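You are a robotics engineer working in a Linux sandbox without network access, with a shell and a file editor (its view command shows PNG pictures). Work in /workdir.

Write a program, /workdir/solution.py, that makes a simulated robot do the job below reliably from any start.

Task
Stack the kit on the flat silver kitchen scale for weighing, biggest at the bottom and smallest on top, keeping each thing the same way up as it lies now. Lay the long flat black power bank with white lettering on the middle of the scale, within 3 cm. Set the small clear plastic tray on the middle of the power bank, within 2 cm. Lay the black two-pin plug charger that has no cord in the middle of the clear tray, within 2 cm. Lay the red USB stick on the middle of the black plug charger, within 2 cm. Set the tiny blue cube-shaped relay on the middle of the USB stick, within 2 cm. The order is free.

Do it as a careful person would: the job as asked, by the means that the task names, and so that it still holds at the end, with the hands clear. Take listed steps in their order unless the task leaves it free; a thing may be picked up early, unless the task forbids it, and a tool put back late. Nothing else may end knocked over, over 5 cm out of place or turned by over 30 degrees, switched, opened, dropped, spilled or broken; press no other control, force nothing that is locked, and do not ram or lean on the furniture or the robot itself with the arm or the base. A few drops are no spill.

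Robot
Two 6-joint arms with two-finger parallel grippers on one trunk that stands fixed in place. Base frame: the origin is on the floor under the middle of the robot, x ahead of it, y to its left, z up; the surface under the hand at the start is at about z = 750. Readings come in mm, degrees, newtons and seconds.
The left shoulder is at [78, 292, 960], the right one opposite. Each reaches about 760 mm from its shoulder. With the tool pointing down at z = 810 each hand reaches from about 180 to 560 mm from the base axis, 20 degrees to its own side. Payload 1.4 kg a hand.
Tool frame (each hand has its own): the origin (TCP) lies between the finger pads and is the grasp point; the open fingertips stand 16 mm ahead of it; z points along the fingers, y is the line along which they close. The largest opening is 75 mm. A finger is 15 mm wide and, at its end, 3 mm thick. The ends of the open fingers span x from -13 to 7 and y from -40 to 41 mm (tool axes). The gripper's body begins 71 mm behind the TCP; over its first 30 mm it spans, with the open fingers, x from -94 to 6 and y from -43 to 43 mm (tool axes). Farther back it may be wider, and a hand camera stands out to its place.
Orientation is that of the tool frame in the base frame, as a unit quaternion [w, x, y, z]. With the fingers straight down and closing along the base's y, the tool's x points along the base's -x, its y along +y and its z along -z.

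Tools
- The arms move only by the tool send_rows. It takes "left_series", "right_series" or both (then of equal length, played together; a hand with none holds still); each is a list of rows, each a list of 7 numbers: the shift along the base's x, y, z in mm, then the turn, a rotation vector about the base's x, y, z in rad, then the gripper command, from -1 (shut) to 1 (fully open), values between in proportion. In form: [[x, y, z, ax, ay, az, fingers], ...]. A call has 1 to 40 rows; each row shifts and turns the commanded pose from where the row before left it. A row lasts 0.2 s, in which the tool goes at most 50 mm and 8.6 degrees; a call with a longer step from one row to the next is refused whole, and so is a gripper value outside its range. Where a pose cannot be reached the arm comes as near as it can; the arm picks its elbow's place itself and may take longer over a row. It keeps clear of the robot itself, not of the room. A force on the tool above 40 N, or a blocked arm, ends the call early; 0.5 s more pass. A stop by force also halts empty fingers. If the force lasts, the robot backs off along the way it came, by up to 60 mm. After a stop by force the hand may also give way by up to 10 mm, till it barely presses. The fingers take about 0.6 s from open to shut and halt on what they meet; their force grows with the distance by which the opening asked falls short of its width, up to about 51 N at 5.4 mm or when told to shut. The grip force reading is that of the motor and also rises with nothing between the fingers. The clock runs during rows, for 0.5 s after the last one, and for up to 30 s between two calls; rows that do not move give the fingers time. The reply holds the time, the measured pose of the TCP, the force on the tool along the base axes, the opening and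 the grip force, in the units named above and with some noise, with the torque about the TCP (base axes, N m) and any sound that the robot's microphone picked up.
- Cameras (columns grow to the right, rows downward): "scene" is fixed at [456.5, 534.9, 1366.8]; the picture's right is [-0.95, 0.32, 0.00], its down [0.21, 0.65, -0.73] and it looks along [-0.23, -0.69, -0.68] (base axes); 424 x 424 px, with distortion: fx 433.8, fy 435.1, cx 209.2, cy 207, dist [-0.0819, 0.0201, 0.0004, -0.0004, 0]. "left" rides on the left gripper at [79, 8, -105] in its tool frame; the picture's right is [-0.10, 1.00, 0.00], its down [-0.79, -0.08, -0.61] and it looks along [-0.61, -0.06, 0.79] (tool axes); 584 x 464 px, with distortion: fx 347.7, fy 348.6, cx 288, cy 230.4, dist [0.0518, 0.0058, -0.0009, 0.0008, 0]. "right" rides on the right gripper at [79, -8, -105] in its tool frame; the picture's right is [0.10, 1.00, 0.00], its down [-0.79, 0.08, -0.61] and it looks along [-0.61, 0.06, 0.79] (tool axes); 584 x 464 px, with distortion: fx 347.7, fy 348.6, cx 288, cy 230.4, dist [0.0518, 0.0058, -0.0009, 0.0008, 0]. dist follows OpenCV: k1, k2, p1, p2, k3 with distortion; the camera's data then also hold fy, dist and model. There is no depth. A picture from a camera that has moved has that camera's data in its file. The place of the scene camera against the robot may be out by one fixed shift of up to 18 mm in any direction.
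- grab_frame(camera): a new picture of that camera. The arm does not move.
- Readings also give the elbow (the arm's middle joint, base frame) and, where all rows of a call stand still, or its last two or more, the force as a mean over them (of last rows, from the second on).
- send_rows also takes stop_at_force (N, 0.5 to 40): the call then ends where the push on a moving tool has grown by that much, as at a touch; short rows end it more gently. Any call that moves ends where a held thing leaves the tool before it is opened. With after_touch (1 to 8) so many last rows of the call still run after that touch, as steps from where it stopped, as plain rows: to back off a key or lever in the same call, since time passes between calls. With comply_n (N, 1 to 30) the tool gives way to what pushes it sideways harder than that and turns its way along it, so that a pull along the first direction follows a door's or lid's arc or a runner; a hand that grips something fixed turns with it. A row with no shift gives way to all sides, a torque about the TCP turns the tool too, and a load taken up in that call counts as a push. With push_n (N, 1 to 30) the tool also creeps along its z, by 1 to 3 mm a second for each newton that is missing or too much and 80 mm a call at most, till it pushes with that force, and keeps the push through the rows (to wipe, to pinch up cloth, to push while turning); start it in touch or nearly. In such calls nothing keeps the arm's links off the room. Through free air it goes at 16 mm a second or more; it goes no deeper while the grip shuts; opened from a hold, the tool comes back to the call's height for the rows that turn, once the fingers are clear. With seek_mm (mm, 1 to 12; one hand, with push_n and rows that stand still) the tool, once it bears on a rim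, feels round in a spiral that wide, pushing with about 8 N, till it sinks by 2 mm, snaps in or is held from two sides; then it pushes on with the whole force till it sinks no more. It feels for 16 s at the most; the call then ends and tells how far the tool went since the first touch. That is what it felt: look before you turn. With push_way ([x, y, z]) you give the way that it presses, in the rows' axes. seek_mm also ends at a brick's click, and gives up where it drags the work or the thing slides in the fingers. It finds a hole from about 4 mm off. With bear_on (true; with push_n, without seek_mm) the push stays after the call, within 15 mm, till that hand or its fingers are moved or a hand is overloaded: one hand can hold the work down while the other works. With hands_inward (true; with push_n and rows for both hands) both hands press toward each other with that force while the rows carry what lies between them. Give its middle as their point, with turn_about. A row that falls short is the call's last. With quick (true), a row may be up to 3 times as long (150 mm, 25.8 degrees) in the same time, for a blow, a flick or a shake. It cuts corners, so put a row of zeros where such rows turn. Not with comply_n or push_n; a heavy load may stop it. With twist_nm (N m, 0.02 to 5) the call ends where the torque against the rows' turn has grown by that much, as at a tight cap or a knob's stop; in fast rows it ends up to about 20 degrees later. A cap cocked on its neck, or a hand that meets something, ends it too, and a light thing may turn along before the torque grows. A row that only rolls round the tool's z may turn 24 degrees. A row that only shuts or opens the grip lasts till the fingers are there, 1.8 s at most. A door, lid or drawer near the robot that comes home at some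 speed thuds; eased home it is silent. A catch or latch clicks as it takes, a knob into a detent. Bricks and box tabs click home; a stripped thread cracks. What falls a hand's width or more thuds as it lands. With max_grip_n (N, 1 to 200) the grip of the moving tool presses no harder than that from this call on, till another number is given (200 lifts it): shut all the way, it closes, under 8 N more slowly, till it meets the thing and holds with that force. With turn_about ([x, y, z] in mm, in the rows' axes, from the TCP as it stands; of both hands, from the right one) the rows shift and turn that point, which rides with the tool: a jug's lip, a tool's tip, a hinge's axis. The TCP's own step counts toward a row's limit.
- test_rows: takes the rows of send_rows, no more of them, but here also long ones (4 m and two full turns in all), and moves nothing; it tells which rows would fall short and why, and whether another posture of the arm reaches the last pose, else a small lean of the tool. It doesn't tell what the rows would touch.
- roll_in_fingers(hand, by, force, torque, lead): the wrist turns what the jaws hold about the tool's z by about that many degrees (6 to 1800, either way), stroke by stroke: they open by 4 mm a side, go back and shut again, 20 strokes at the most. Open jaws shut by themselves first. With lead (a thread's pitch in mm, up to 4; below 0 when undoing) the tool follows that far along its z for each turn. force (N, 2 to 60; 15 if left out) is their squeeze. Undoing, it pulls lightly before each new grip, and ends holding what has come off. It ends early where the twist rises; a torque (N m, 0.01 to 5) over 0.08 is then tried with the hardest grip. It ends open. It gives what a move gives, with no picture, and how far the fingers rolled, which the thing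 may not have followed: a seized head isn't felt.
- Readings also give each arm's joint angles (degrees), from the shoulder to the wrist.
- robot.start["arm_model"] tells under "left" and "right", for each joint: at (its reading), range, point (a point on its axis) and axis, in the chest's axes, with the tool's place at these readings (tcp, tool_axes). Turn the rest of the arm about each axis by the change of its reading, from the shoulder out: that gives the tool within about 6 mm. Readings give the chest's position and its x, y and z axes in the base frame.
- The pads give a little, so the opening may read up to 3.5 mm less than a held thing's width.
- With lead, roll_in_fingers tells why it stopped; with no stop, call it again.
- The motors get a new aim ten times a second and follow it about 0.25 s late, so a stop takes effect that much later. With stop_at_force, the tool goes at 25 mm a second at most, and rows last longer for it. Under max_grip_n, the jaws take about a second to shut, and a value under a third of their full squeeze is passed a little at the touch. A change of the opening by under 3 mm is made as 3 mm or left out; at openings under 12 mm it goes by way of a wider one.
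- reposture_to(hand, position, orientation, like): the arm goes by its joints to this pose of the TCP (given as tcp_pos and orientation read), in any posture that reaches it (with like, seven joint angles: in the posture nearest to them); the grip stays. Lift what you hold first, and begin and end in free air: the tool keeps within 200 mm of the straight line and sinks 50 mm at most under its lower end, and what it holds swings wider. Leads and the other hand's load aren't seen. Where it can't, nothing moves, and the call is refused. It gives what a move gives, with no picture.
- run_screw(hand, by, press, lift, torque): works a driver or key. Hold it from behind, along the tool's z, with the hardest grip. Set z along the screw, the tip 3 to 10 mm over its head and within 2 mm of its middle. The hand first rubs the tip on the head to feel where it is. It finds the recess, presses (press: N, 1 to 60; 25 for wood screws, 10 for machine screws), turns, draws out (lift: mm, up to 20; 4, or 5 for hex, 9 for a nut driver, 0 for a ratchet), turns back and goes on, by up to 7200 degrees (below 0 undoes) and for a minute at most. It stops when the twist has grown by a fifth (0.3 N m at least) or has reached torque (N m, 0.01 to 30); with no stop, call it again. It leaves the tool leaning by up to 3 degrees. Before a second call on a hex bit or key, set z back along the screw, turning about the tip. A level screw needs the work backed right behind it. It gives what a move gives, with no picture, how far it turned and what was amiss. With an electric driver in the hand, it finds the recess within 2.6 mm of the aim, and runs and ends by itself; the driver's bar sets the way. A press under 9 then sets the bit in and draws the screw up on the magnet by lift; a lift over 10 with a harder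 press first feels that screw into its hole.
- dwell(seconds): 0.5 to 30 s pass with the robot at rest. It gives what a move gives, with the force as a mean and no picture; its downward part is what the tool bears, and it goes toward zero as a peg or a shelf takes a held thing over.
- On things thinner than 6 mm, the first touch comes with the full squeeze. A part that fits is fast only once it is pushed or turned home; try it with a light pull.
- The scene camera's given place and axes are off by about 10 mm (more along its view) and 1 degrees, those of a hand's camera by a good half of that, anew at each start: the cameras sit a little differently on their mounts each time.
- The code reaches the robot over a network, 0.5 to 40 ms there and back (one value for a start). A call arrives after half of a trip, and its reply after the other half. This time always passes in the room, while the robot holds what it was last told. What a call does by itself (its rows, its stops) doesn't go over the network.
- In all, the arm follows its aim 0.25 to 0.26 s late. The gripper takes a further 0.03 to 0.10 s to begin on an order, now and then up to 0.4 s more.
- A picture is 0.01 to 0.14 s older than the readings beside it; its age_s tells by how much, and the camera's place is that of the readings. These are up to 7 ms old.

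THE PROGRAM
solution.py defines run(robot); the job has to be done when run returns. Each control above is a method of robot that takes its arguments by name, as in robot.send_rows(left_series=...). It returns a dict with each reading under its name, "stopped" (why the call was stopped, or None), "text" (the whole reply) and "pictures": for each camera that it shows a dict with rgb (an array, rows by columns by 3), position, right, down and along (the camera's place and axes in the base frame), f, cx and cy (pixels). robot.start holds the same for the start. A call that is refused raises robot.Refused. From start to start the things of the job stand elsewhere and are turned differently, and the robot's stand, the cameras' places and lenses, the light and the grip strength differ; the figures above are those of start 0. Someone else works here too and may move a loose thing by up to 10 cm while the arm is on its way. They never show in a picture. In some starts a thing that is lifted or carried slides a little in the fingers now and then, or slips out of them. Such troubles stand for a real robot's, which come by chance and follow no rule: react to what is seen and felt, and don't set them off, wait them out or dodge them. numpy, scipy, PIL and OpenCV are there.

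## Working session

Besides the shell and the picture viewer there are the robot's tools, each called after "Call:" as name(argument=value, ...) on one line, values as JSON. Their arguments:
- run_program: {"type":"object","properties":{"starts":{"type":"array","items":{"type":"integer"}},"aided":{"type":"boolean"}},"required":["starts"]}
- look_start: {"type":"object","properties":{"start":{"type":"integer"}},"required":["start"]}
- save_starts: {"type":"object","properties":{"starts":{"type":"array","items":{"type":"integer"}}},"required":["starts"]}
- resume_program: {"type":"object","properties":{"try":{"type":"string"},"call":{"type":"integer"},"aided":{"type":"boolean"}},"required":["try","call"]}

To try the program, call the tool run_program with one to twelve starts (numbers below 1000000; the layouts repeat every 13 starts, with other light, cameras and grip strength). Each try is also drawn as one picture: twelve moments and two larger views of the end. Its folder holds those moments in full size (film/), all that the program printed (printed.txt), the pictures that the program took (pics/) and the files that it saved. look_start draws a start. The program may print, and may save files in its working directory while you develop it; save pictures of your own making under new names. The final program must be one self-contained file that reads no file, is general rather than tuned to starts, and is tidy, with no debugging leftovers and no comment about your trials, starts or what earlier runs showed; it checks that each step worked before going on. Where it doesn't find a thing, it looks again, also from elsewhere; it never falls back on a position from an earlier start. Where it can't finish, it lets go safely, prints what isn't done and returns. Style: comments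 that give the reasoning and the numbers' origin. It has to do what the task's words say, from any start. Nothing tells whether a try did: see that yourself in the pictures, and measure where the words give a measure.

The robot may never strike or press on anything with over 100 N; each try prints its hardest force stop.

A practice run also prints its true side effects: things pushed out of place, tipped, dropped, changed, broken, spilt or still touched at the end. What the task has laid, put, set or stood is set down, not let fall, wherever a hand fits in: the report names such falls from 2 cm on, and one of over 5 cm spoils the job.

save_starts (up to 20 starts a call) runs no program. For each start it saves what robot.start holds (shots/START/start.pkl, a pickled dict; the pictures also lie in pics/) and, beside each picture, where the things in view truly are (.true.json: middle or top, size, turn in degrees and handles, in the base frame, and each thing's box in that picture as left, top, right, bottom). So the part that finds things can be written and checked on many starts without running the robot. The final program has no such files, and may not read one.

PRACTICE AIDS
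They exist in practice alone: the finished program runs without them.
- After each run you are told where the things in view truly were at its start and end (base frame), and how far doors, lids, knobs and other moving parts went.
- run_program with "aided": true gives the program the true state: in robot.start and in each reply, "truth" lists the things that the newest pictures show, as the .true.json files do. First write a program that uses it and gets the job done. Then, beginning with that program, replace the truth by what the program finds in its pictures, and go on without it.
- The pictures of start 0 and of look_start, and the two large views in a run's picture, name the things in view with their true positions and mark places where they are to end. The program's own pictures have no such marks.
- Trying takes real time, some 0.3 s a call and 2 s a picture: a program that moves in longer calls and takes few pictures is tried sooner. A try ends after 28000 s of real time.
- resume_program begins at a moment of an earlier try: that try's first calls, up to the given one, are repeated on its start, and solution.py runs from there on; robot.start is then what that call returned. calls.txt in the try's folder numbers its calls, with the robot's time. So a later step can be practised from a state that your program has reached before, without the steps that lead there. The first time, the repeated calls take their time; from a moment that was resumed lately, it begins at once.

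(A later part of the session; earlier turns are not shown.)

```bash
cd /workdir && ls && wc -l src/*.py dev/*.py && cat src/00_head.py src/10_kin.py src/20_things.py
```

```text
build.sh
dev
pics
runs
shots
solution.py
src
start0
view
    82 src/00_head.py
    58 src/10_kin.py
    79 src/20_things.py
   122 src/30_view.py
   287 src/40_world.py
   150 src/45_find.py
    90 src/50_arm.py
   182 src/60_plan.py
   181 src/70_job.py
    34 dev/base_probe.py
     7 dev/camerr.py
    31 dev/common.py
    90 dev/efit.py
    23 dev/h.py
    17 dev/kin.py
    53 dev/logwrap.py
    10 dev/montage.py
    14 dev/overview.py
    35 dev/rep.py
    46 dev/shapes_dev.py
    18 dev/sheet.py
    10 dev/sm.py
    17 dev/survey_probe.py
     9 dev/t1.py
    14 dev/t10.py
     7 dev/t2.py
    24 dev/t3.py
    13 dev/t4.py
    78 dev/t5.py
    11 dev/t6.py
    60 dev/t7.py
    18 dev/t8.py
    13 dev/t9.py
  1883 total
"""Stack the kit on the kitchen scale: power bank, clear tray, charger, USB stick, relay.

The arms' readings are off by millimetres and degrees, so the program fits the outlines of the
things, and of its own fingers, in every picture. One filter holds the things' places together
with the errors of both arms and of all cameras. Things are stacked from the bottom up. What no
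single arm can bring to the scale is passed on by way of a free spot on the desk.

Lengths are in mm. Angles are in degrees unless they are rotation vectors. Poses are 4 x 4 matrices.
"""
import functools
import itertools
import math
from dataclasses import dataclass

import cv2
import numpy as np

DESK = 750.0
HANDS = ("left", "right")


class Trouble(Exception):
    """A step did not work; the text says which."""


# ---------------------------------------------------------------- poses

def pose(shift=(0, 0, 0), turn=(0, 0, 0)):
    """The pose with this place and this rotation vector (degrees)."""
    T = np.eye(4)
    T[:3, :3] = cv2.Rodrigues(np.radians(np.asarray(turn, float)))[0]
    T[:3, 3] = shift
    return T


def turn_between(A, B):
    """The rotation vector (degrees, outer axes) that turns pose A to pose B."""
    return np.degrees(cv2.Rodrigues(B[:3, :3] @ A[:3, :3].T)[0].ravel())


def nudged(T, change):
    """T turned about its own origin by change[:3] and shifted by change[3:], in the outer axes."""
    out = pose(turn=change[:3]) @ T
    out[:3, 3] = T[:3, 3] + change[3:]
    return out


def difference(A, B):
    """The change that nudges pose A to pose B."""
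    return np.r_[turn_between(A, B), (B - A)[:3, 3]]


def shifted(T, shift):
    return pose(shift) @ T


def raised(T, height):
    return shifted(T, (0, 0, height))


def apply(T, points):
    return np.asarray(points) @ T[:3, :3].T + T[:3, 3]


def yaw_of(T):
    return math.degrees(math.atan2(T[1, 0], T[0, 0]))


def level_pose(x, y, z, yaw):
    return pose((x, y, z), (0, 0, yaw))


def hand_turn(yaw, tilt=0.0, lean=0.0):
    """Fingers down with the camera behind them, looking along yaw. A tilt swings the fingertips
    forward, away from the camera; a lean swings them to the left."""
    return (pose(turn=(0, 0, yaw)) @ pose(turn=(lean, 0, 0)) @ pose(turn=(0, -tilt, 0))
            @ np.diag([-1.0, 1.0, -1.0, 1.0]))


inverse = np.linalg.inv


# ---------------------------------------------------------------- the arms' geometry

# From robot.start["arm_model"]: each of the six joints as its place in the link before it and its
# axis. Angles count from an arm that stands straight up, alike for both arms.
ARM_FOOT = {"left": (60.0, 300.0, 960.0), "right": (60.0, -300.0, 960.0)}
LINKS = (((0, 0, 0), 2), ((20, 0, 0), 1), ((0, 0, 264), 1), ((-60, 0, 245), 1), ((0, 0, 74), 0),
         ((0, 0, 0), 2))
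WRIST_TO_TCP = (43.6, 0.0, 166.4)
# The joints' ranges, less a few degrees for corrections. The elbow is straight at 13.8 degrees.
JOINT_LOW = np.array([-120, -80, 30, -84, -80, -114])
JOINT_HIGH = np.array([120, 112, 168, 84, 80, 114])


def link_poses(hand, joints):
    """The poses of the six joints and, last, of the tool."""
    T, out = pose(ARM_FOOT[hand]), []
    for (shift, axis), angle in zip(LINKS, joints):
        T = T @ pose(shift, np.eye(3)[axis] * angle)
        out.append(T)
    return out + [T @ pose(WRIST_TO_TCP)]


def joints_for(hand, T):
    """The joint angles for a tool pose, elbow up. Beyond reach, the elbow comes out straight."""
    wrist = T[:3, 3] - T[:3, :3] @ WRIST_TO_TCP - ARM_FOOT[hand]
    swing = math.atan2(wrist[1], wrist[0])
    outward = np.array([math.cos(swing), math.sin(swing), 0.0])
    across = np.array([-outward[1], outward[0], 0.0])
    x_axis, y_axis, z_axis = T[:3, :3].T
    pitch = math.atan2(z_axis @ outward, z_axis[2]) % (2 * math.pi)
    upper, fore, crank = 264.0, math.hypot(60, 245), math.atan2(60, 245)
    far = wrist @ outward - 20 - 74 * math.sin(pitch)
    high = wrist[2] - 74 * math.cos(pitch)
    bend = math.acos(np.clip((far ** 2 + high ** 2 - upper ** 2 - fore ** 2) / (2 * upper * fore), -1, 1))
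    shoulder = math.atan2(far, high) - math.atan2(fore * math.sin(bend), upper + fore * math.cos(bend))
    hinge = outward * math.cos(pitch) - np.array([0, 0, math.sin(pitch)])
    return np.degrees([swing, shoulder, bend + crank, pitch - shoulder - bend - crank,
                       -math.asin(z_axis @ across), math.atan2(-(y_axis @ hinge), x_axis @ hinge)])


@functools.lru_cache(64)
def hand_levers(hand, joints):
    """The lever (m) with which the hand's weight turns each joint."""
    *links, tool = link_poses(hand, joints)
    middle = apply(tool, (-30, 0, -100))
    return np.array([np.cross(middle - T[:3, 3], (0, 0, -0.001)) @ T[:3, axis] for T, (_, axis) in zip(links, LINKS)])


def within_range(joints, slack):
    return bool(np.all((joints >= JOINT_LOW - slack) & (joints <= JOINT_HIGH + slack)))


def read_pose(reply, hand):
    w, *v = reply[hand + "_orientation"]
    size = np.linalg.norm(v)
    return pose(reply[hand + "_tcp_pos"], np.array(v) / size * math.degrees(2 * math.atan2(size, w)))


# ---------------------------------------------------------------- the things

def rounded_box(half_length, half_width, low, high, corner, edge):
    """Points on a box whose upright corners and level edges are rounded with these two radii."""
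    points = []
    for middle, up in ((low + edge, -1), (high - edge, 1)):
        for rise, around, x, y in itertools.product(np.radians([0, 30, 60, 90]), np.radians(range(0, 91, 18)),
                                                    (1, -1), (1, -1)):
            radius = corner - edge + edge * math.cos(rise)
            points.append((x * (half_length - corner + radius * math.cos(around)),
                           y * (half_width - corner + radius * math.sin(around)),
                           middle + up * edge * math.sin(rise)))
    return np.array(points)


@dataclass(eq=False)
class Thing:
    """A thing's frame has its origin under the middle of its body, x along its length and z up."""
    name: str
    size: tuple             # length, width and height of the body, without pins or plug
    shape: tuple            # the rounded box that makes its outline in a picture
    shade: tuple            # weights of red, green and blue whose sum drops from inside the outline to outside
    tone: tuple             # its log brightness, redness and blueness against the wood beside it
    tone_spread: tuple
    deck: float             # the height at which it carries the next thing
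    tolerance: float = 20   # how far from the middle of its support the task lets it lie
    grip_yaws: tuple = (0, 180)   # 0 and 180 close the fingers across it, 90 and 270 along it
    tip_height: float = 2   # of the fingertips over its underside
    force: float = 15       # N, of the grip
    prong_length: float = 0
    prongs: tuple = ()      # (y, z) of a line on a pin or the plug, and y of the bare desk on either side of it
    prong_votes: float = 0  # above zero where the pictures show the prongs at its +x end
    parent: object = None   # what carries it: another thing, a hand's name, or None for the desk
    anchor: object = None   # its pose on the parent, before the filter's correction; None until it is found

    def __post_init__(self):
        self.body = rounded_box(*self.shape)
        self.low, self.high = self.body.min(0), self.body.max(0)

    def along(self, share):
        """The pose on its underside that lies this share of the prongs' length from the middle, toward them."""
        return pose((math.copysign(share * self.prong_length, self.prong_votes), 0, 0))


def make_things():
    """The scale and the kit in the order of the stack. Sizes and colours are measured in pictures."""
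    return [
        Thing("kitchen scale", (220, 170, 18), (109.3, 84.1, 11.5, 18, 19, 1),
              None, (0, -0.18, 0.2), (2, 0.12, 0.12), deck=18),
        Thing("power bank", (140, 68, 16), (69.8, 33.8, 0, 15.9, 8, 5),
              (-1, 0, 0.35), (-0.65, -0.12, 0.14), (0.5, 0.13, 0.11), deck=16, tolerance=30, force=45),
        Thing("clear tray", (85, 50, 24), (41.5, 23.6, 0, 24.4, 4, 0.4),
              (-0.6, 0, 1), (-0.18, -0.07, 0.12), (0.18, 0.06, 0.06), deck=1.5, tip_height=6, force=12),
        # The tray leaves the fingers no room beside the charger, so they take it by its ends, over the pins.
        Thing("plug charger", (43, 36, 24), (21.3, 17.7, 0, 23.5, 6, 3.4),
              (-1, 0, 0.35), (-0.7, -0.1, 0.12), (0.5, 0.13, 0.11), deck=24, grip_yaws=(90, 270), tip_height=15,
              force=25, prong_length=19, prongs=((9.7, 12, 3, 16), (-9.7, 12, -3, -16))),
        Thing("USB stick", (45, 18, 9), (22.2, 9.1, 0, 9.1, 3.9, 3.6),
              (0.4, -1, 0), (-0.25, 0.6, 0.11), (0.5, 0.28, 0.12), deck=9, tip_height=1.5,
              prong_length=13, prongs=((3, 6.8, -15, 15), (-3, 6.8, -15, 15))),
        Thing("relay", (19, 15.5, 15), (9.4, 7.7, 0, 15, 0.3, 0.3),
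              (-1, 0, 0.8), (-0.3, -0.48, 0.66), (0.55, 0.25, 0.28), deck=15, grip_yaws=(0, 90, 180, 270),
              tip_height=3, force=12),
    ]


# The tall clear box that stands on the left of the desk, with its lid: depth, width, height.
TALL_BOX = (150, 262, 212)

# A finger's outline as the hand's camera sees it, in tool axes with y counted from the pad (measured):
# root, knee, outer and inner corner of the tip, the tip's far corner, and the far edge's upper end.
FINGER = np.array([(10.3, 22.5, -53.6), (9.55, 6.66, -13.7), (8.35, 2.58, 15.1), (7.13, 0.2, 15.9),
                   (-4.34, -0.06, 14.6), (-48.3, 1.2, -38.2)])


def finger(width, side):
    return (FINGER + (0, width / 2, 0)) * (1, side, 1)
```

```bash
cd /workdir && cat src/30_view.py src/40_world.py
```

```text
# ---------------------------------------------------------------- one picture

def camera_pose(picture):
    T = pose(picture["position"])
    left, _, right = np.linalg.svd(np.array([picture["right"], picture["down"], picture["along"]]).T)
    T[:3, :3] = left @ right
    return T


def sample(image, pixels):
    """The image's values at pixels of any shape (..., 2); zero outside of it."""
    count = pixels.size // 2
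    sheet = np.zeros((count // 256 + 1, 256, 2), np.float32)    # remap wants the pixels laid out as a picture
    sheet.reshape(-1, 2)[:count] = pixels.reshape(-1, 2)
    values = cv2.remap(image, sheet, None, cv2.INTER_LINEAR)
    return values.reshape(-1, *image.shape[2:])[:count].reshape(pixels.shape[:-1] + image.shape[2:])


class View:
    """A picture with its lens. Points are in the camera's axes."""

    def __init__(self, camera, picture, joints):
        self.camera, self.picture, self.joints = camera, picture, joints
        self.rgb = cv2.GaussianBlur(picture["rgb"].astype(np.float32), (0, 0), 0.7)
        # Differences of logarithms change little with the light and with the camera's colour cast.
        red, green, blue = cv2.split(np.log(cv2.GaussianBlur(self.rgb, (0, 0), 0.8) + 4))
        self.tones = cv2.merge([green, red - green, blue - green])
        self.wood = np.zeros_like(green)                     # how much each pixel looks like the desk
        self.open = np.zeros(green.shape, np.uint8)          # 1 where the picture shows the room
        self.open[4:-4, 4:-4] = 1

    def learn_wood(self, desk):
        """Most of the given points on the desk are bare wood. Shadows darken it but keep its hue."""
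        pixels = self.pixels(desk)
        seen = sample(self.tones, pixels)[self.shows(pixels)]
        if len(seen):
            off = (self.tones - np.median(seen, axis=0) - (-0.15, 0.03, 0)) / (0.9, 0.2, 0.13)
            self.wood = np.exp(-0.25 * np.square(np.square(off).sum(-1))).astype(np.float32)

    def likeness(self, thing, inner, outer, slack=1.0):
        """How well (0 to 1) the colour at the inner pixels, against that at the outer, fits the thing."""
        off = (sample(self.tones, inner) - sample(self.tones, outer) - thing.tone) / thing.tone_spread
        return np.exp(-0.5 * np.square(off / slack).sum(-1))

    def pixels(self, points):
        lens = self.picture
        depth = np.maximum(points[..., 2], 1)
        x, y = np.clip(points[..., 0] / depth, -3, 3), np.clip(points[..., 1] / depth, -3, 3)
        k1, k2, p1, p2, _ = lens["dist"]
        r2 = x * x + y * y
        radial = 1 + r2 * (k1 + r2 * k2)
        return np.stack([lens["f"] * (x * radial + 2 * p1 * x * y + p2 * (r2 + 2 * x * x)) + lens["cx"],
                         lens["fy"] * (y * radial + 2 * p2 * x * y + p1 * (r2 + 2 * y * y)) + lens["cy"]], -1)

    def shows(self, pixels):
        return sample(self.open, pixels) > 0

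    def mask_gripper(self, tool, width):
        """Shut out the hand's own fingers and all that lies behind their roots."""
        shapes = [np.array([(8, -90, -50), (8, 90, -50), (-60, 90, -90), (-60, -90, -90)])]
        for side in (1, -1):
            edge = finger(width, side)
            heel = edge[5] + (0, 0, -25)
            shapes += [edge[1:5], np.array([edge[0], edge[1], edge[4], edge[5], heel])]
        covered = np.zeros_like(self.open)
        for shape in shapes:
            cv2.fillConvexPoly(covered, cv2.convexHull(self.pixels(apply(tool, shape)).astype(np.int32)), 1)
        self.open[cv2.dilate(covered, np.ones((11, 11), np.uint8)) > 0] = 0

    def line(self, corners, count):
        """Points spaced evenly in the picture along a chain of corners: the points, their pixels,
        and the normals in the picture that point to the chain's left."""
        rays = np.c_[corners[:, :2], np.ones(len(corners))] / np.maximum(corners[:, 2:], 1)
        along = np.r_[0, np.cumsum(np.linalg.norm(np.diff(rays[:, :2], axis=0), axis=1))]
        ends = []
        for part in (0.5, 0.51):
            at = np.array([np.interp((np.arange(count) + part) / count * along[-1], along, r) for r in rays.T]).T
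            ends.append(np.c_[at[:, :2], np.ones(count)] / at[:, 2:])
        pixels = self.pixels(ends[0])
        step = self.pixels(ends[1]) - pixels
        step /= np.linalg.norm(step, axis=1, keepdims=True) + 1e-12
        return ends[0], pixels, step[:, ::-1] * (1, -1)

    def outline(self, body, count=None):
        """The same for the rim of a convex body, with the normals pointing outward."""
        flat = (body[:, :2] / np.maximum(body[:, 2:], 1)).astype(np.float32)
        ring = cv2.convexHull(flat, returnPoints=False)[:, 0]
        count = count or int(np.clip(cv2.arcLength(flat[ring], True) * self.picture["f"] / 5, 16, 160))
        return self.line(body[np.r_[ring, ring[0]]], count)

    def edges(self, pixels, normals, shade, reach):
        """For each pixel, how far along its normal the best edge within reach lies, and how strong it
        is against the brightness there. Without a shade, any change of colour is an edge."""
        steps = np.arange(-math.ceil(reach) - 1, math.ceil(reach) + 1.1, 0.5)
        spots = pixels[:, None] + normals[:, None] * steps[:, None]
        across = normals[:, None, ::-1] * (1, -1)
        profile = sum(sample(self.rgb, spots + across * k) for k in (-1.5, 0, 1.5)) / 3
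        fall, steps = profile[:, :-2] - profile[:, 2:], steps[1:-1]
        fall = np.linalg.norm(fall, axis=2) if shade is None else fall @ np.array(shade, np.float32)
        peak = (fall[:, 1:-1] >= fall[:, :-2]) & (fall[:, 1:-1] >= fall[:, 2:]) & self.shows(spots)[:, 2:-2]
        merit = fall[:, 1:-1] * peak * np.exp(-0.5 * (steps[1:-1] / reach) ** 2)
        rows, best = np.arange(len(pixels)), merit.argmax(1) + 1
        before, top, after = (fall[rows, best + k] for k in (-1, 0, 1))
        offsets = steps[best] + 0.25 * np.clip((before - after) / np.minimum(before - 2 * top + after, -1e-6), -1, 1)
        return offsets, top * (merit.max(1) > 0) / (profile[rows, best + 1].mean(1) + 20)


def pixel_slopes(view, points, origin):
    """How the points' pixels move (n x 2 x 6) as their body is nudged about its origin."""
    moves = [np.cross(np.radians(axis), points - origin) for axis in np.eye(3)] + list(np.eye(3))
    return np.stack([(view.pixels(points + 0.01 * move) - view.pixels(points)) / 0.01 for move in moves], -1)


def behind(points, T, thing):
    """Which points (camera axes) are hidden by a thing that has the pose T in the camera."""
    back = inverse(T)
    eye, ray = back[:3, 3], apply(back, points) - back[:3, 3] + 1e-9
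    low, high = (thing.low - (1, 1, -1) - eye) / ray, (thing.high + (1, 1, 0.5) - eye) / ray
    enter, leave = np.minimum(low, high).max(1), np.maximum(low, high).min(1)
    return (enter < leave) & (enter < 1) & (leave > 0)


# ---------------------------------------------------------------- what is known of the room

# What may be wrong in an arm's readings, as (expected values, standard deviations). Poses are a turn in
# degrees and a shift. The sizes come from fitting this model to pictures of things at known places.
ARM_ERRORS = {
    "foot": ([0, -0.7, 0, 0, 0, 0], [0.6, 0.7, 0.6, 15, 15, 15]),
    "joints": ([0] * 6, [0.5, 0.7, 0.7, 3, 3, 3]),
    "sag": ([0, 1.5, 0.4, 8, 7.5, 0], [0.01, 0.8, 0.8, 3, 3, 3]),     # degrees per metre of the hand's lever
    "mount": ([0] * 6, [0.4, 0.4, 0.4, 6, 6, 6]),
    "rest": ([0] * 6, [0.12, 0.12, 0.12, 0.6, 0.6, 0.6]),      # unexplained; changes as the arm moves
}
SCENE_ERRORS = ([0] * 6, [1, 1, 1, 12, 12, 12])
MATCH = 0.5    # the share of an outline that has to lie on edges for the thing to count as seen there


class World:
    """A Kalman filter over the errors of the arms and cameras and the poses of the things."""

    def __init__(self, start, arms):
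        self.arms, self.things = arms, make_things()
        self.scene = camera_pose(start["pictures"]["scene"])
        self.mounts = {h: inverse(read_pose(start, h)) @ camera_pose(start["pictures"][h]) for h in HANDS}
        self.last_looked = {h: arms[h].joints for h in HANDS}
        priors = {(h, part): prior for h in HANDS for part, prior in ARM_ERRORS.items()}
        priors["scene"] = SCENE_ERRORS
        priors.update({thing: ([0] * 6, [1] * 6) for thing in self.things})
        self.slot = {key: slice(6 * i, 6 * i + 6) for i, key in enumerate(priors)}
        self.state = np.concatenate([mean for mean, _ in priors.values()]).astype(float)
        self.cov = np.diag(np.concatenate([spread for _, spread in priors.values()]) ** 2.0)
        # However wrong the joints are, the fingertips lie within some millimetres of their reading.
        for hand in HANDS:
            joints = joints_for(hand, shifted(hand_turn(0), (380, ARM_FOOT[hand][1] * 0.7, 850)))
            (T,), (slopes,) = self.linearised(lambda x: [self.tool(hand, x, joints)], self.state)
            miss = (link_poses(hand, joints)[-1] - T)[:3, 3]
            self.state, self.cov = self.corrected(self.state, slopes[3:] / 8, miss / 8)

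    # -- poses, for the best estimate or for another state x

    def tool(self, hand, x=None, joints=None):
        """Where the tool truly is when the joints read so (as they do now, if left out)."""
        x = self.state if x is None else x
        joints = self.arms[hand].joints if joints is None else joints
        foot, offsets, sag, _, rest = (x[self.slot[hand, part]] for part in ARM_ERRORS)
        T = link_poses(hand, joints + offsets + sag * hand_levers(hand, tuple(joints)))[-1]
        base = pose(ARM_FOOT[hand])
        return nudged(nudged(base, foot) @ inverse(base) @ T, rest)

    def joints_to_read(self, hand, T):
        """What the joints have to read for the tool to be truly at T."""
        foot, offsets, sag, _, rest = (self.state[self.slot[hand, part]] for part in ARM_ERRORS)
        base = pose(ARM_FOOT[hand])
        joints = joints_for(hand, base @ inverse(nudged(base, foot)) @ nudged(T, -rest)) - offsets
        return joints - sag * hand_levers(hand, tuple(joints))

    def mount(self, hand, x):
        return nudged(self.mounts[hand], x[self.slot[hand, "mount"]])

    def camera(self, view, x=None):
        x = self.state if x is None else x
        if view.camera == "scene":
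            return nudged(self.scene, x[self.slot["scene"]])
        return self.tool(view.camera, x, view.joints) @ self.mount(view.camera, x)

    def frame(self, carrier, x=None):
        """The pose of a thing, of a hand's tool, or (None) of the room."""
        x = self.state if x is None else x
        if carrier is None:
            return np.eye(4)
        if carrier in HANDS:
            return self.tool(carrier, x)
        return self.frame(carrier.parent, x) @ carrier.anchor @ nudged(np.eye(4), x[self.slot[carrier]])

    def bounds(self, thing):
        """The pose and size of the box round the whole thing, with its pins or plug."""
        length, width, height = thing.size
        return self.frame(thing) @ thing.along(0.5), (length + thing.prong_length, width, height)

    @property
    def known(self):
        return [thing for thing in self.things if thing.anchor is not None]

    # -- the filter

    def linearised(self, poses_for, x):
        """Some poses at the state x, and for each how it changes with the state (6 x n)."""
        poses = poses_for(x)
        slopes = [[difference(A, B) / 0.02 for A, B in zip(poses, poses_for(x + step))]
                  for step in np.eye(len(x)) * 0.02]
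        return poses, np.transpose(slopes, (1, 2, 0))

    def corrected(self, x, slopes, misses):
        """State and covariance after measurements of unit variance that were linearised at x."""
        information = slopes.T @ slopes
        cov = np.linalg.solve(np.eye(len(x)) + self.cov @ information, self.cov)
        cov = (cov + cov.T) / 2
        return self.state + cov @ slopes.T @ (misses + slopes @ (x - self.state)), cov

    def loosen(self, key, spread, keep=1.0):
        """Keep that share of a part of the state and add fresh doubt to it."""
        slot = self.slot[key]
        self.state[slot] *= keep
        self.cov[slot] *= keep
        self.cov[:, slot] *= keep
        self.cov[slot, slot] += np.diag(np.square(spread))

    def put(self, thing, parent, T, spread):
        """Forget where the thing was: it is at T, carried by the parent."""
        thing.parent, thing.anchor = parent, inverse(self.frame(parent)) @ T
        self.loosen(thing, spread, keep=0.0)

    def spotted(self, thing, T, view):
        """A search found the thing at T. That holds against the camera, wherever this truly is."""
        self.put(thing, None, T, (0.05, 0.05, 10, 50, 50, 0.05))
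        (seen,), (slopes,) = self.linearised(
            lambda x: [inverse(self.camera(view, x)) @ self.frame(thing, x)], self.state)
        across = slopes[3:5] - np.outer(seen[:2, 3] / seen[2, 3], slopes[5])
        self.state, self.cov = self.corrected(self.state, across / 2.5, np.zeros(2))

    # -- pictures

    def view(self, camera, picture):
        """Make a picture that was just taken ready for use."""
        view = View(camera, picture, self.arms[camera].joints if camera in HANDS else None)
        if camera in HANDS:
            # The unexplained error is a new one after some 30 degrees of travel in the joints.
            keep = math.exp(-np.abs(view.joints - self.last_looked[camera]).sum() / 30) * 0.97
            self.loosen((camera, "rest"), np.array(ARM_ERRORS["rest"][1]) * math.sqrt(1 - keep ** 2), keep)
            self.last_looked[camera] = view.joints
            if not self.knows_mount(camera):
                self.fit_fingers(view)
            view.mask_gripper(inverse(self.mount(camera, self.state)), self.arms[camera].width)
        strip = np.mgrid[390:570:6, -560:400:6, DESK:DESK + 1].reshape(3, -1).T
        view.learn_wood(apply(inverse(self.camera(view)), strip))
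        return view

    def knows_mount(self, hand):
        return np.diag(self.cov)[self.slot[hand, "mount"]].sum() < 20

    def fit_fingers(self, view):
        """The fingers are fixed to the tool, so their outline tells how the camera sits on it."""
        hand = view.camera

        def outline(tool):
            lines = []
            for side in (1, -1):
                edge = apply(tool, finger(self.arms[hand].width, side))
                for i, first, last, count in ((0, 0.25, 0.97, 16), (1, 0.08, 0.92, 10), (2, 0.2, 0.8, 2),
                                              (3, 0.2, 0.85, 5), (4, 0.02, 0.6, 22)):
                    ends = np.array([edge[i] + (edge[i + 1] - edge[i]) * part for part in (first, last)])
                    lines.append(view.line(ends[::-side], count))
            return [np.concatenate(part) for part in zip(*lines)]

        x, slot = self.state.copy(), self.slot[hand, "mount"]
        if not self.knows_mount(hand):
            points, _, normals = outline(inverse(self.mount(hand, x)))
            shifts = np.mgrid[-18:19:1.5, -18:19:1.5, -21:22:3].reshape(3, -1).T
            pixels = view.pixels(points - shifts[:, None])
            red = cv2.GaussianBlur(view.tones[..., 0] + view.tones[..., 1], (0, 0), 1)
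            score = np.tanh(3 * (sample(red, pixels + 3 * normals) - sample(red, pixels - 3 * normals)))
            best = shifts[(score * view.shows(pixels)).mean(1).argmax()]
            x[slot][3:] += self.mount(hand, x)[:3, :3] @ best
        for reach in (6, 4, 2, 2):
            (tool,), (slopes,) = self.linearised(lambda x: [inverse(self.mount(hand, x))], x)
            points, pixels, normals = outline(tool)
            offsets, strength = view.edges(pixels, normals, (-1, -0.3, 0), reach)
            rows = np.einsum("nij,ni->nj", pixel_slopes(view, points, tool[:3, 3]), normals) @ slopes
            weights = 0.7 * (strength > 0.05) / np.hypot(1, offsets / (reach / 4))
            x, cov = self.corrected(x, rows * weights[:, None], offsets * weights)
        share = np.mean((np.abs(offsets) < 1) & (strength > 0.05))
        if share > 0.7:
            self.state, self.cov = x, cov
        return share

    def _outlines(self, view, things, x):
        """For each thing, the part of its outline that the picture should show: pixels, normals,
        the pixels' slopes against the state, and the share of the whole outline."""
        def in_camera(x):
            back = inverse(self.camera(view, x))
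            return [back @ self.frame(thing, x) for thing in self.known]

        poses, slopes = (dict(zip(self.known, part)) for part in self.linearised(in_camera, x))
        found = {}
        for thing in things:
            body = apply(poses[thing], thing.body)
            if body[:, 2].min() < 20:
                continue
            points, pixels, normals = view.outline(body)
            seen = view.shows(pixels)
            for other in self.known:
                if other is not thing and other.name != "clear tray" and other is not thing.parent:
                    seen &= ~behind(points, poses[other], other)
            if seen.sum() >= 8:
                moves = pixel_slopes(view, points[seen], poses[thing][:3, 3]) @ slopes[thing]
                found[thing] = pixels[seen], normals[seen], moves, seen.mean()
        return found

    def _rough_match(self, view, things):
        """A state that brings the outlines near their places: the best on a grid along the three
        directions in which the doubt of the state moves them the most."""
        outlines = self._outlines(view, things, self.state)
        if not outlines:
            return self.state
        root = np.linalg.cholesky(self.cov + 1e-9 * np.eye(len(self.cov)))
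        moves = np.concatenate([m.reshape(-1, len(root)) / math.sqrt(len(m) * len(outlines))
                                for _, _, m, _ in outlines.values()]) @ root
        _, spreads, ways = np.linalg.svd(moves, full_matrices=False)
        grid = np.array(list(itertools.product(*[np.linspace(-3.5, 3.5, 2 * int(s * 3.5 / 3) + 1) * (s > 6 / 7)
                                                 for s in spreads[:3]])))
        changes = root @ ways[:3].T
        score = -0.015 * np.square(grid).sum(1)
        for thing, (pixels, normals, moves, share) in outlines.items():
            few = slice(None, None, max(1, len(pixels) // 24))
            spots = pixels[few] + np.einsum("nik,gk->gni", moves[few] @ changes, grid)
            inner, outer = spots - 3 * normals[few], spots + 4 * normals[few]
            score += share * (view.likeness(thing, inner, outer) * view.shows(inner) * view.shows(outer)).mean(1)
        return self.state + changes @ grid[score.argmax()]

    def _fine_match(self, view, things, x):
        """Pull the outlines onto the edges, in ever narrower windows. Returns the state, its covariance
        and, for each thing, the share of its outline in view and the share of that which lies on an edge."""
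        cov, shares, reach = self.cov, {}, 14.0
        for _ in range(9):
            rows, misses, shares, widest = [], [], {}, 0
            for thing, (pixels, normals, moves, seen) in self._outlines(view, things, x).items():
                slopes = np.einsum("nij,ni->nj", moves, normals)
                window = min(reach, 2 + 3 * math.sqrt(((slopes @ self.cov) * slopes).sum(1).mean()))
                offsets, strength = view.edges(pixels, normals, thing.shade, window)
                strong = strength > 0.02
                # Errors along one outline hang together, so it counts as 25 points at the most.
                weights = min(1, 5 / math.sqrt(len(pixels))) * strong / np.hypot(0.7, offsets / (window / 2.5))
                rows.append(slopes * weights[:, None])
                misses.append(offsets * weights)
                shares[thing] = seen, np.mean(strong * np.exp(-0.5 * (offsets / 1.2) ** 2))
                widest = max(widest, window)
            if not rows:
                break
            x, cov = self.corrected(x, np.concatenate(rows), np.concatenate(misses))
            if reach <= 2:
                break
            reach = max(2.0, 0.7 * widest)
        return x, cov, shares

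    def fit(self, view, things=None):
        """Fit the things' outlines to the picture and learn from those that match. Returns the shares
        of all that the picture should show."""
        things, report = self.known if things is None else things, {}
        while things:
            x, cov, shares = self._fine_match(view, things, self._rough_match(view, things))
            report.update(shares)
            if all(matched >= MATCH for _, matched in shares.values()):
                self.state, self.cov = x, cov
                for thing in shares:
                    self._vote_on_prongs(view, thing)
                break
            things = sorted(shares, key=lambda thing: shares[thing][1])[1:]
        return report

    def adopt(self, thing, T, view):
        """Take over what a search found, if the outline bears it out. A search can't tell the yaw of a
        nearly square thing, so several are tried."""
        before, trials = (self.state.copy(), self.cov.copy(), thing.parent, thing.anchor, thing.prong_votes), []
        for yaw in range(0, 180, 30) if thing.size[0] < 1.25 * thing.size[1] else [0]:
            self.spotted(thing, T @ pose(turn=(0, 0, yaw)), view)
            x, cov, shares = self._fine_match(view, [thing], self.state)
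            trials.append((shares.get(thing, (0, 0))[1], (x, cov, None, thing.anchor, 0.0)))
            self.state, self.cov = before[0].copy(), before[1].copy()
        share, after = max(trials, key=lambda trial: trial[0])
        self.state, self.cov, thing.parent, thing.anchor, thing.prong_votes = after if share >= MATCH else before
        if share >= MATCH:
            self._vote_on_prongs(view, thing)
        return share >= MATCH

    def _vote_on_prongs(self, view, thing):
        """At the end that has the pins or the plug, their lines differ from what lies on both sides."""
        if not thing.prongs or thing.parent is not None:
            return
        T = inverse(self.camera(view)) @ self.frame(thing)
        lengths = thing.size[0] / 2 + thing.prong_length * np.linspace(0.3, 0.85, 6)
        pixels = view.pixels(apply(T, [[[(end * x, y, z) for y in (middle, *sides)]
                                        for x in lengths for middle, z, *sides in thing.prongs] for end in (1, -1)]))
        tones = sample(view.tones, pixels) * (1, 3, 3)
        ridge = ((tones[:, :, 0] - tones[:, :, 1]) * (tones[:, :, 0] - tones[:, :, 2])).sum(-1)
        # Bare wood has no ridges at all, so an end that is hidden counts as a faint one.
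        plus, minus = np.where(view.shows(pixels).all(2), np.sqrt(np.clip(ridge, 0, 0.25)), 0.12).mean(1)
        thing.prong_votes += (plus - minus) * 200 / T[2, 3]
```

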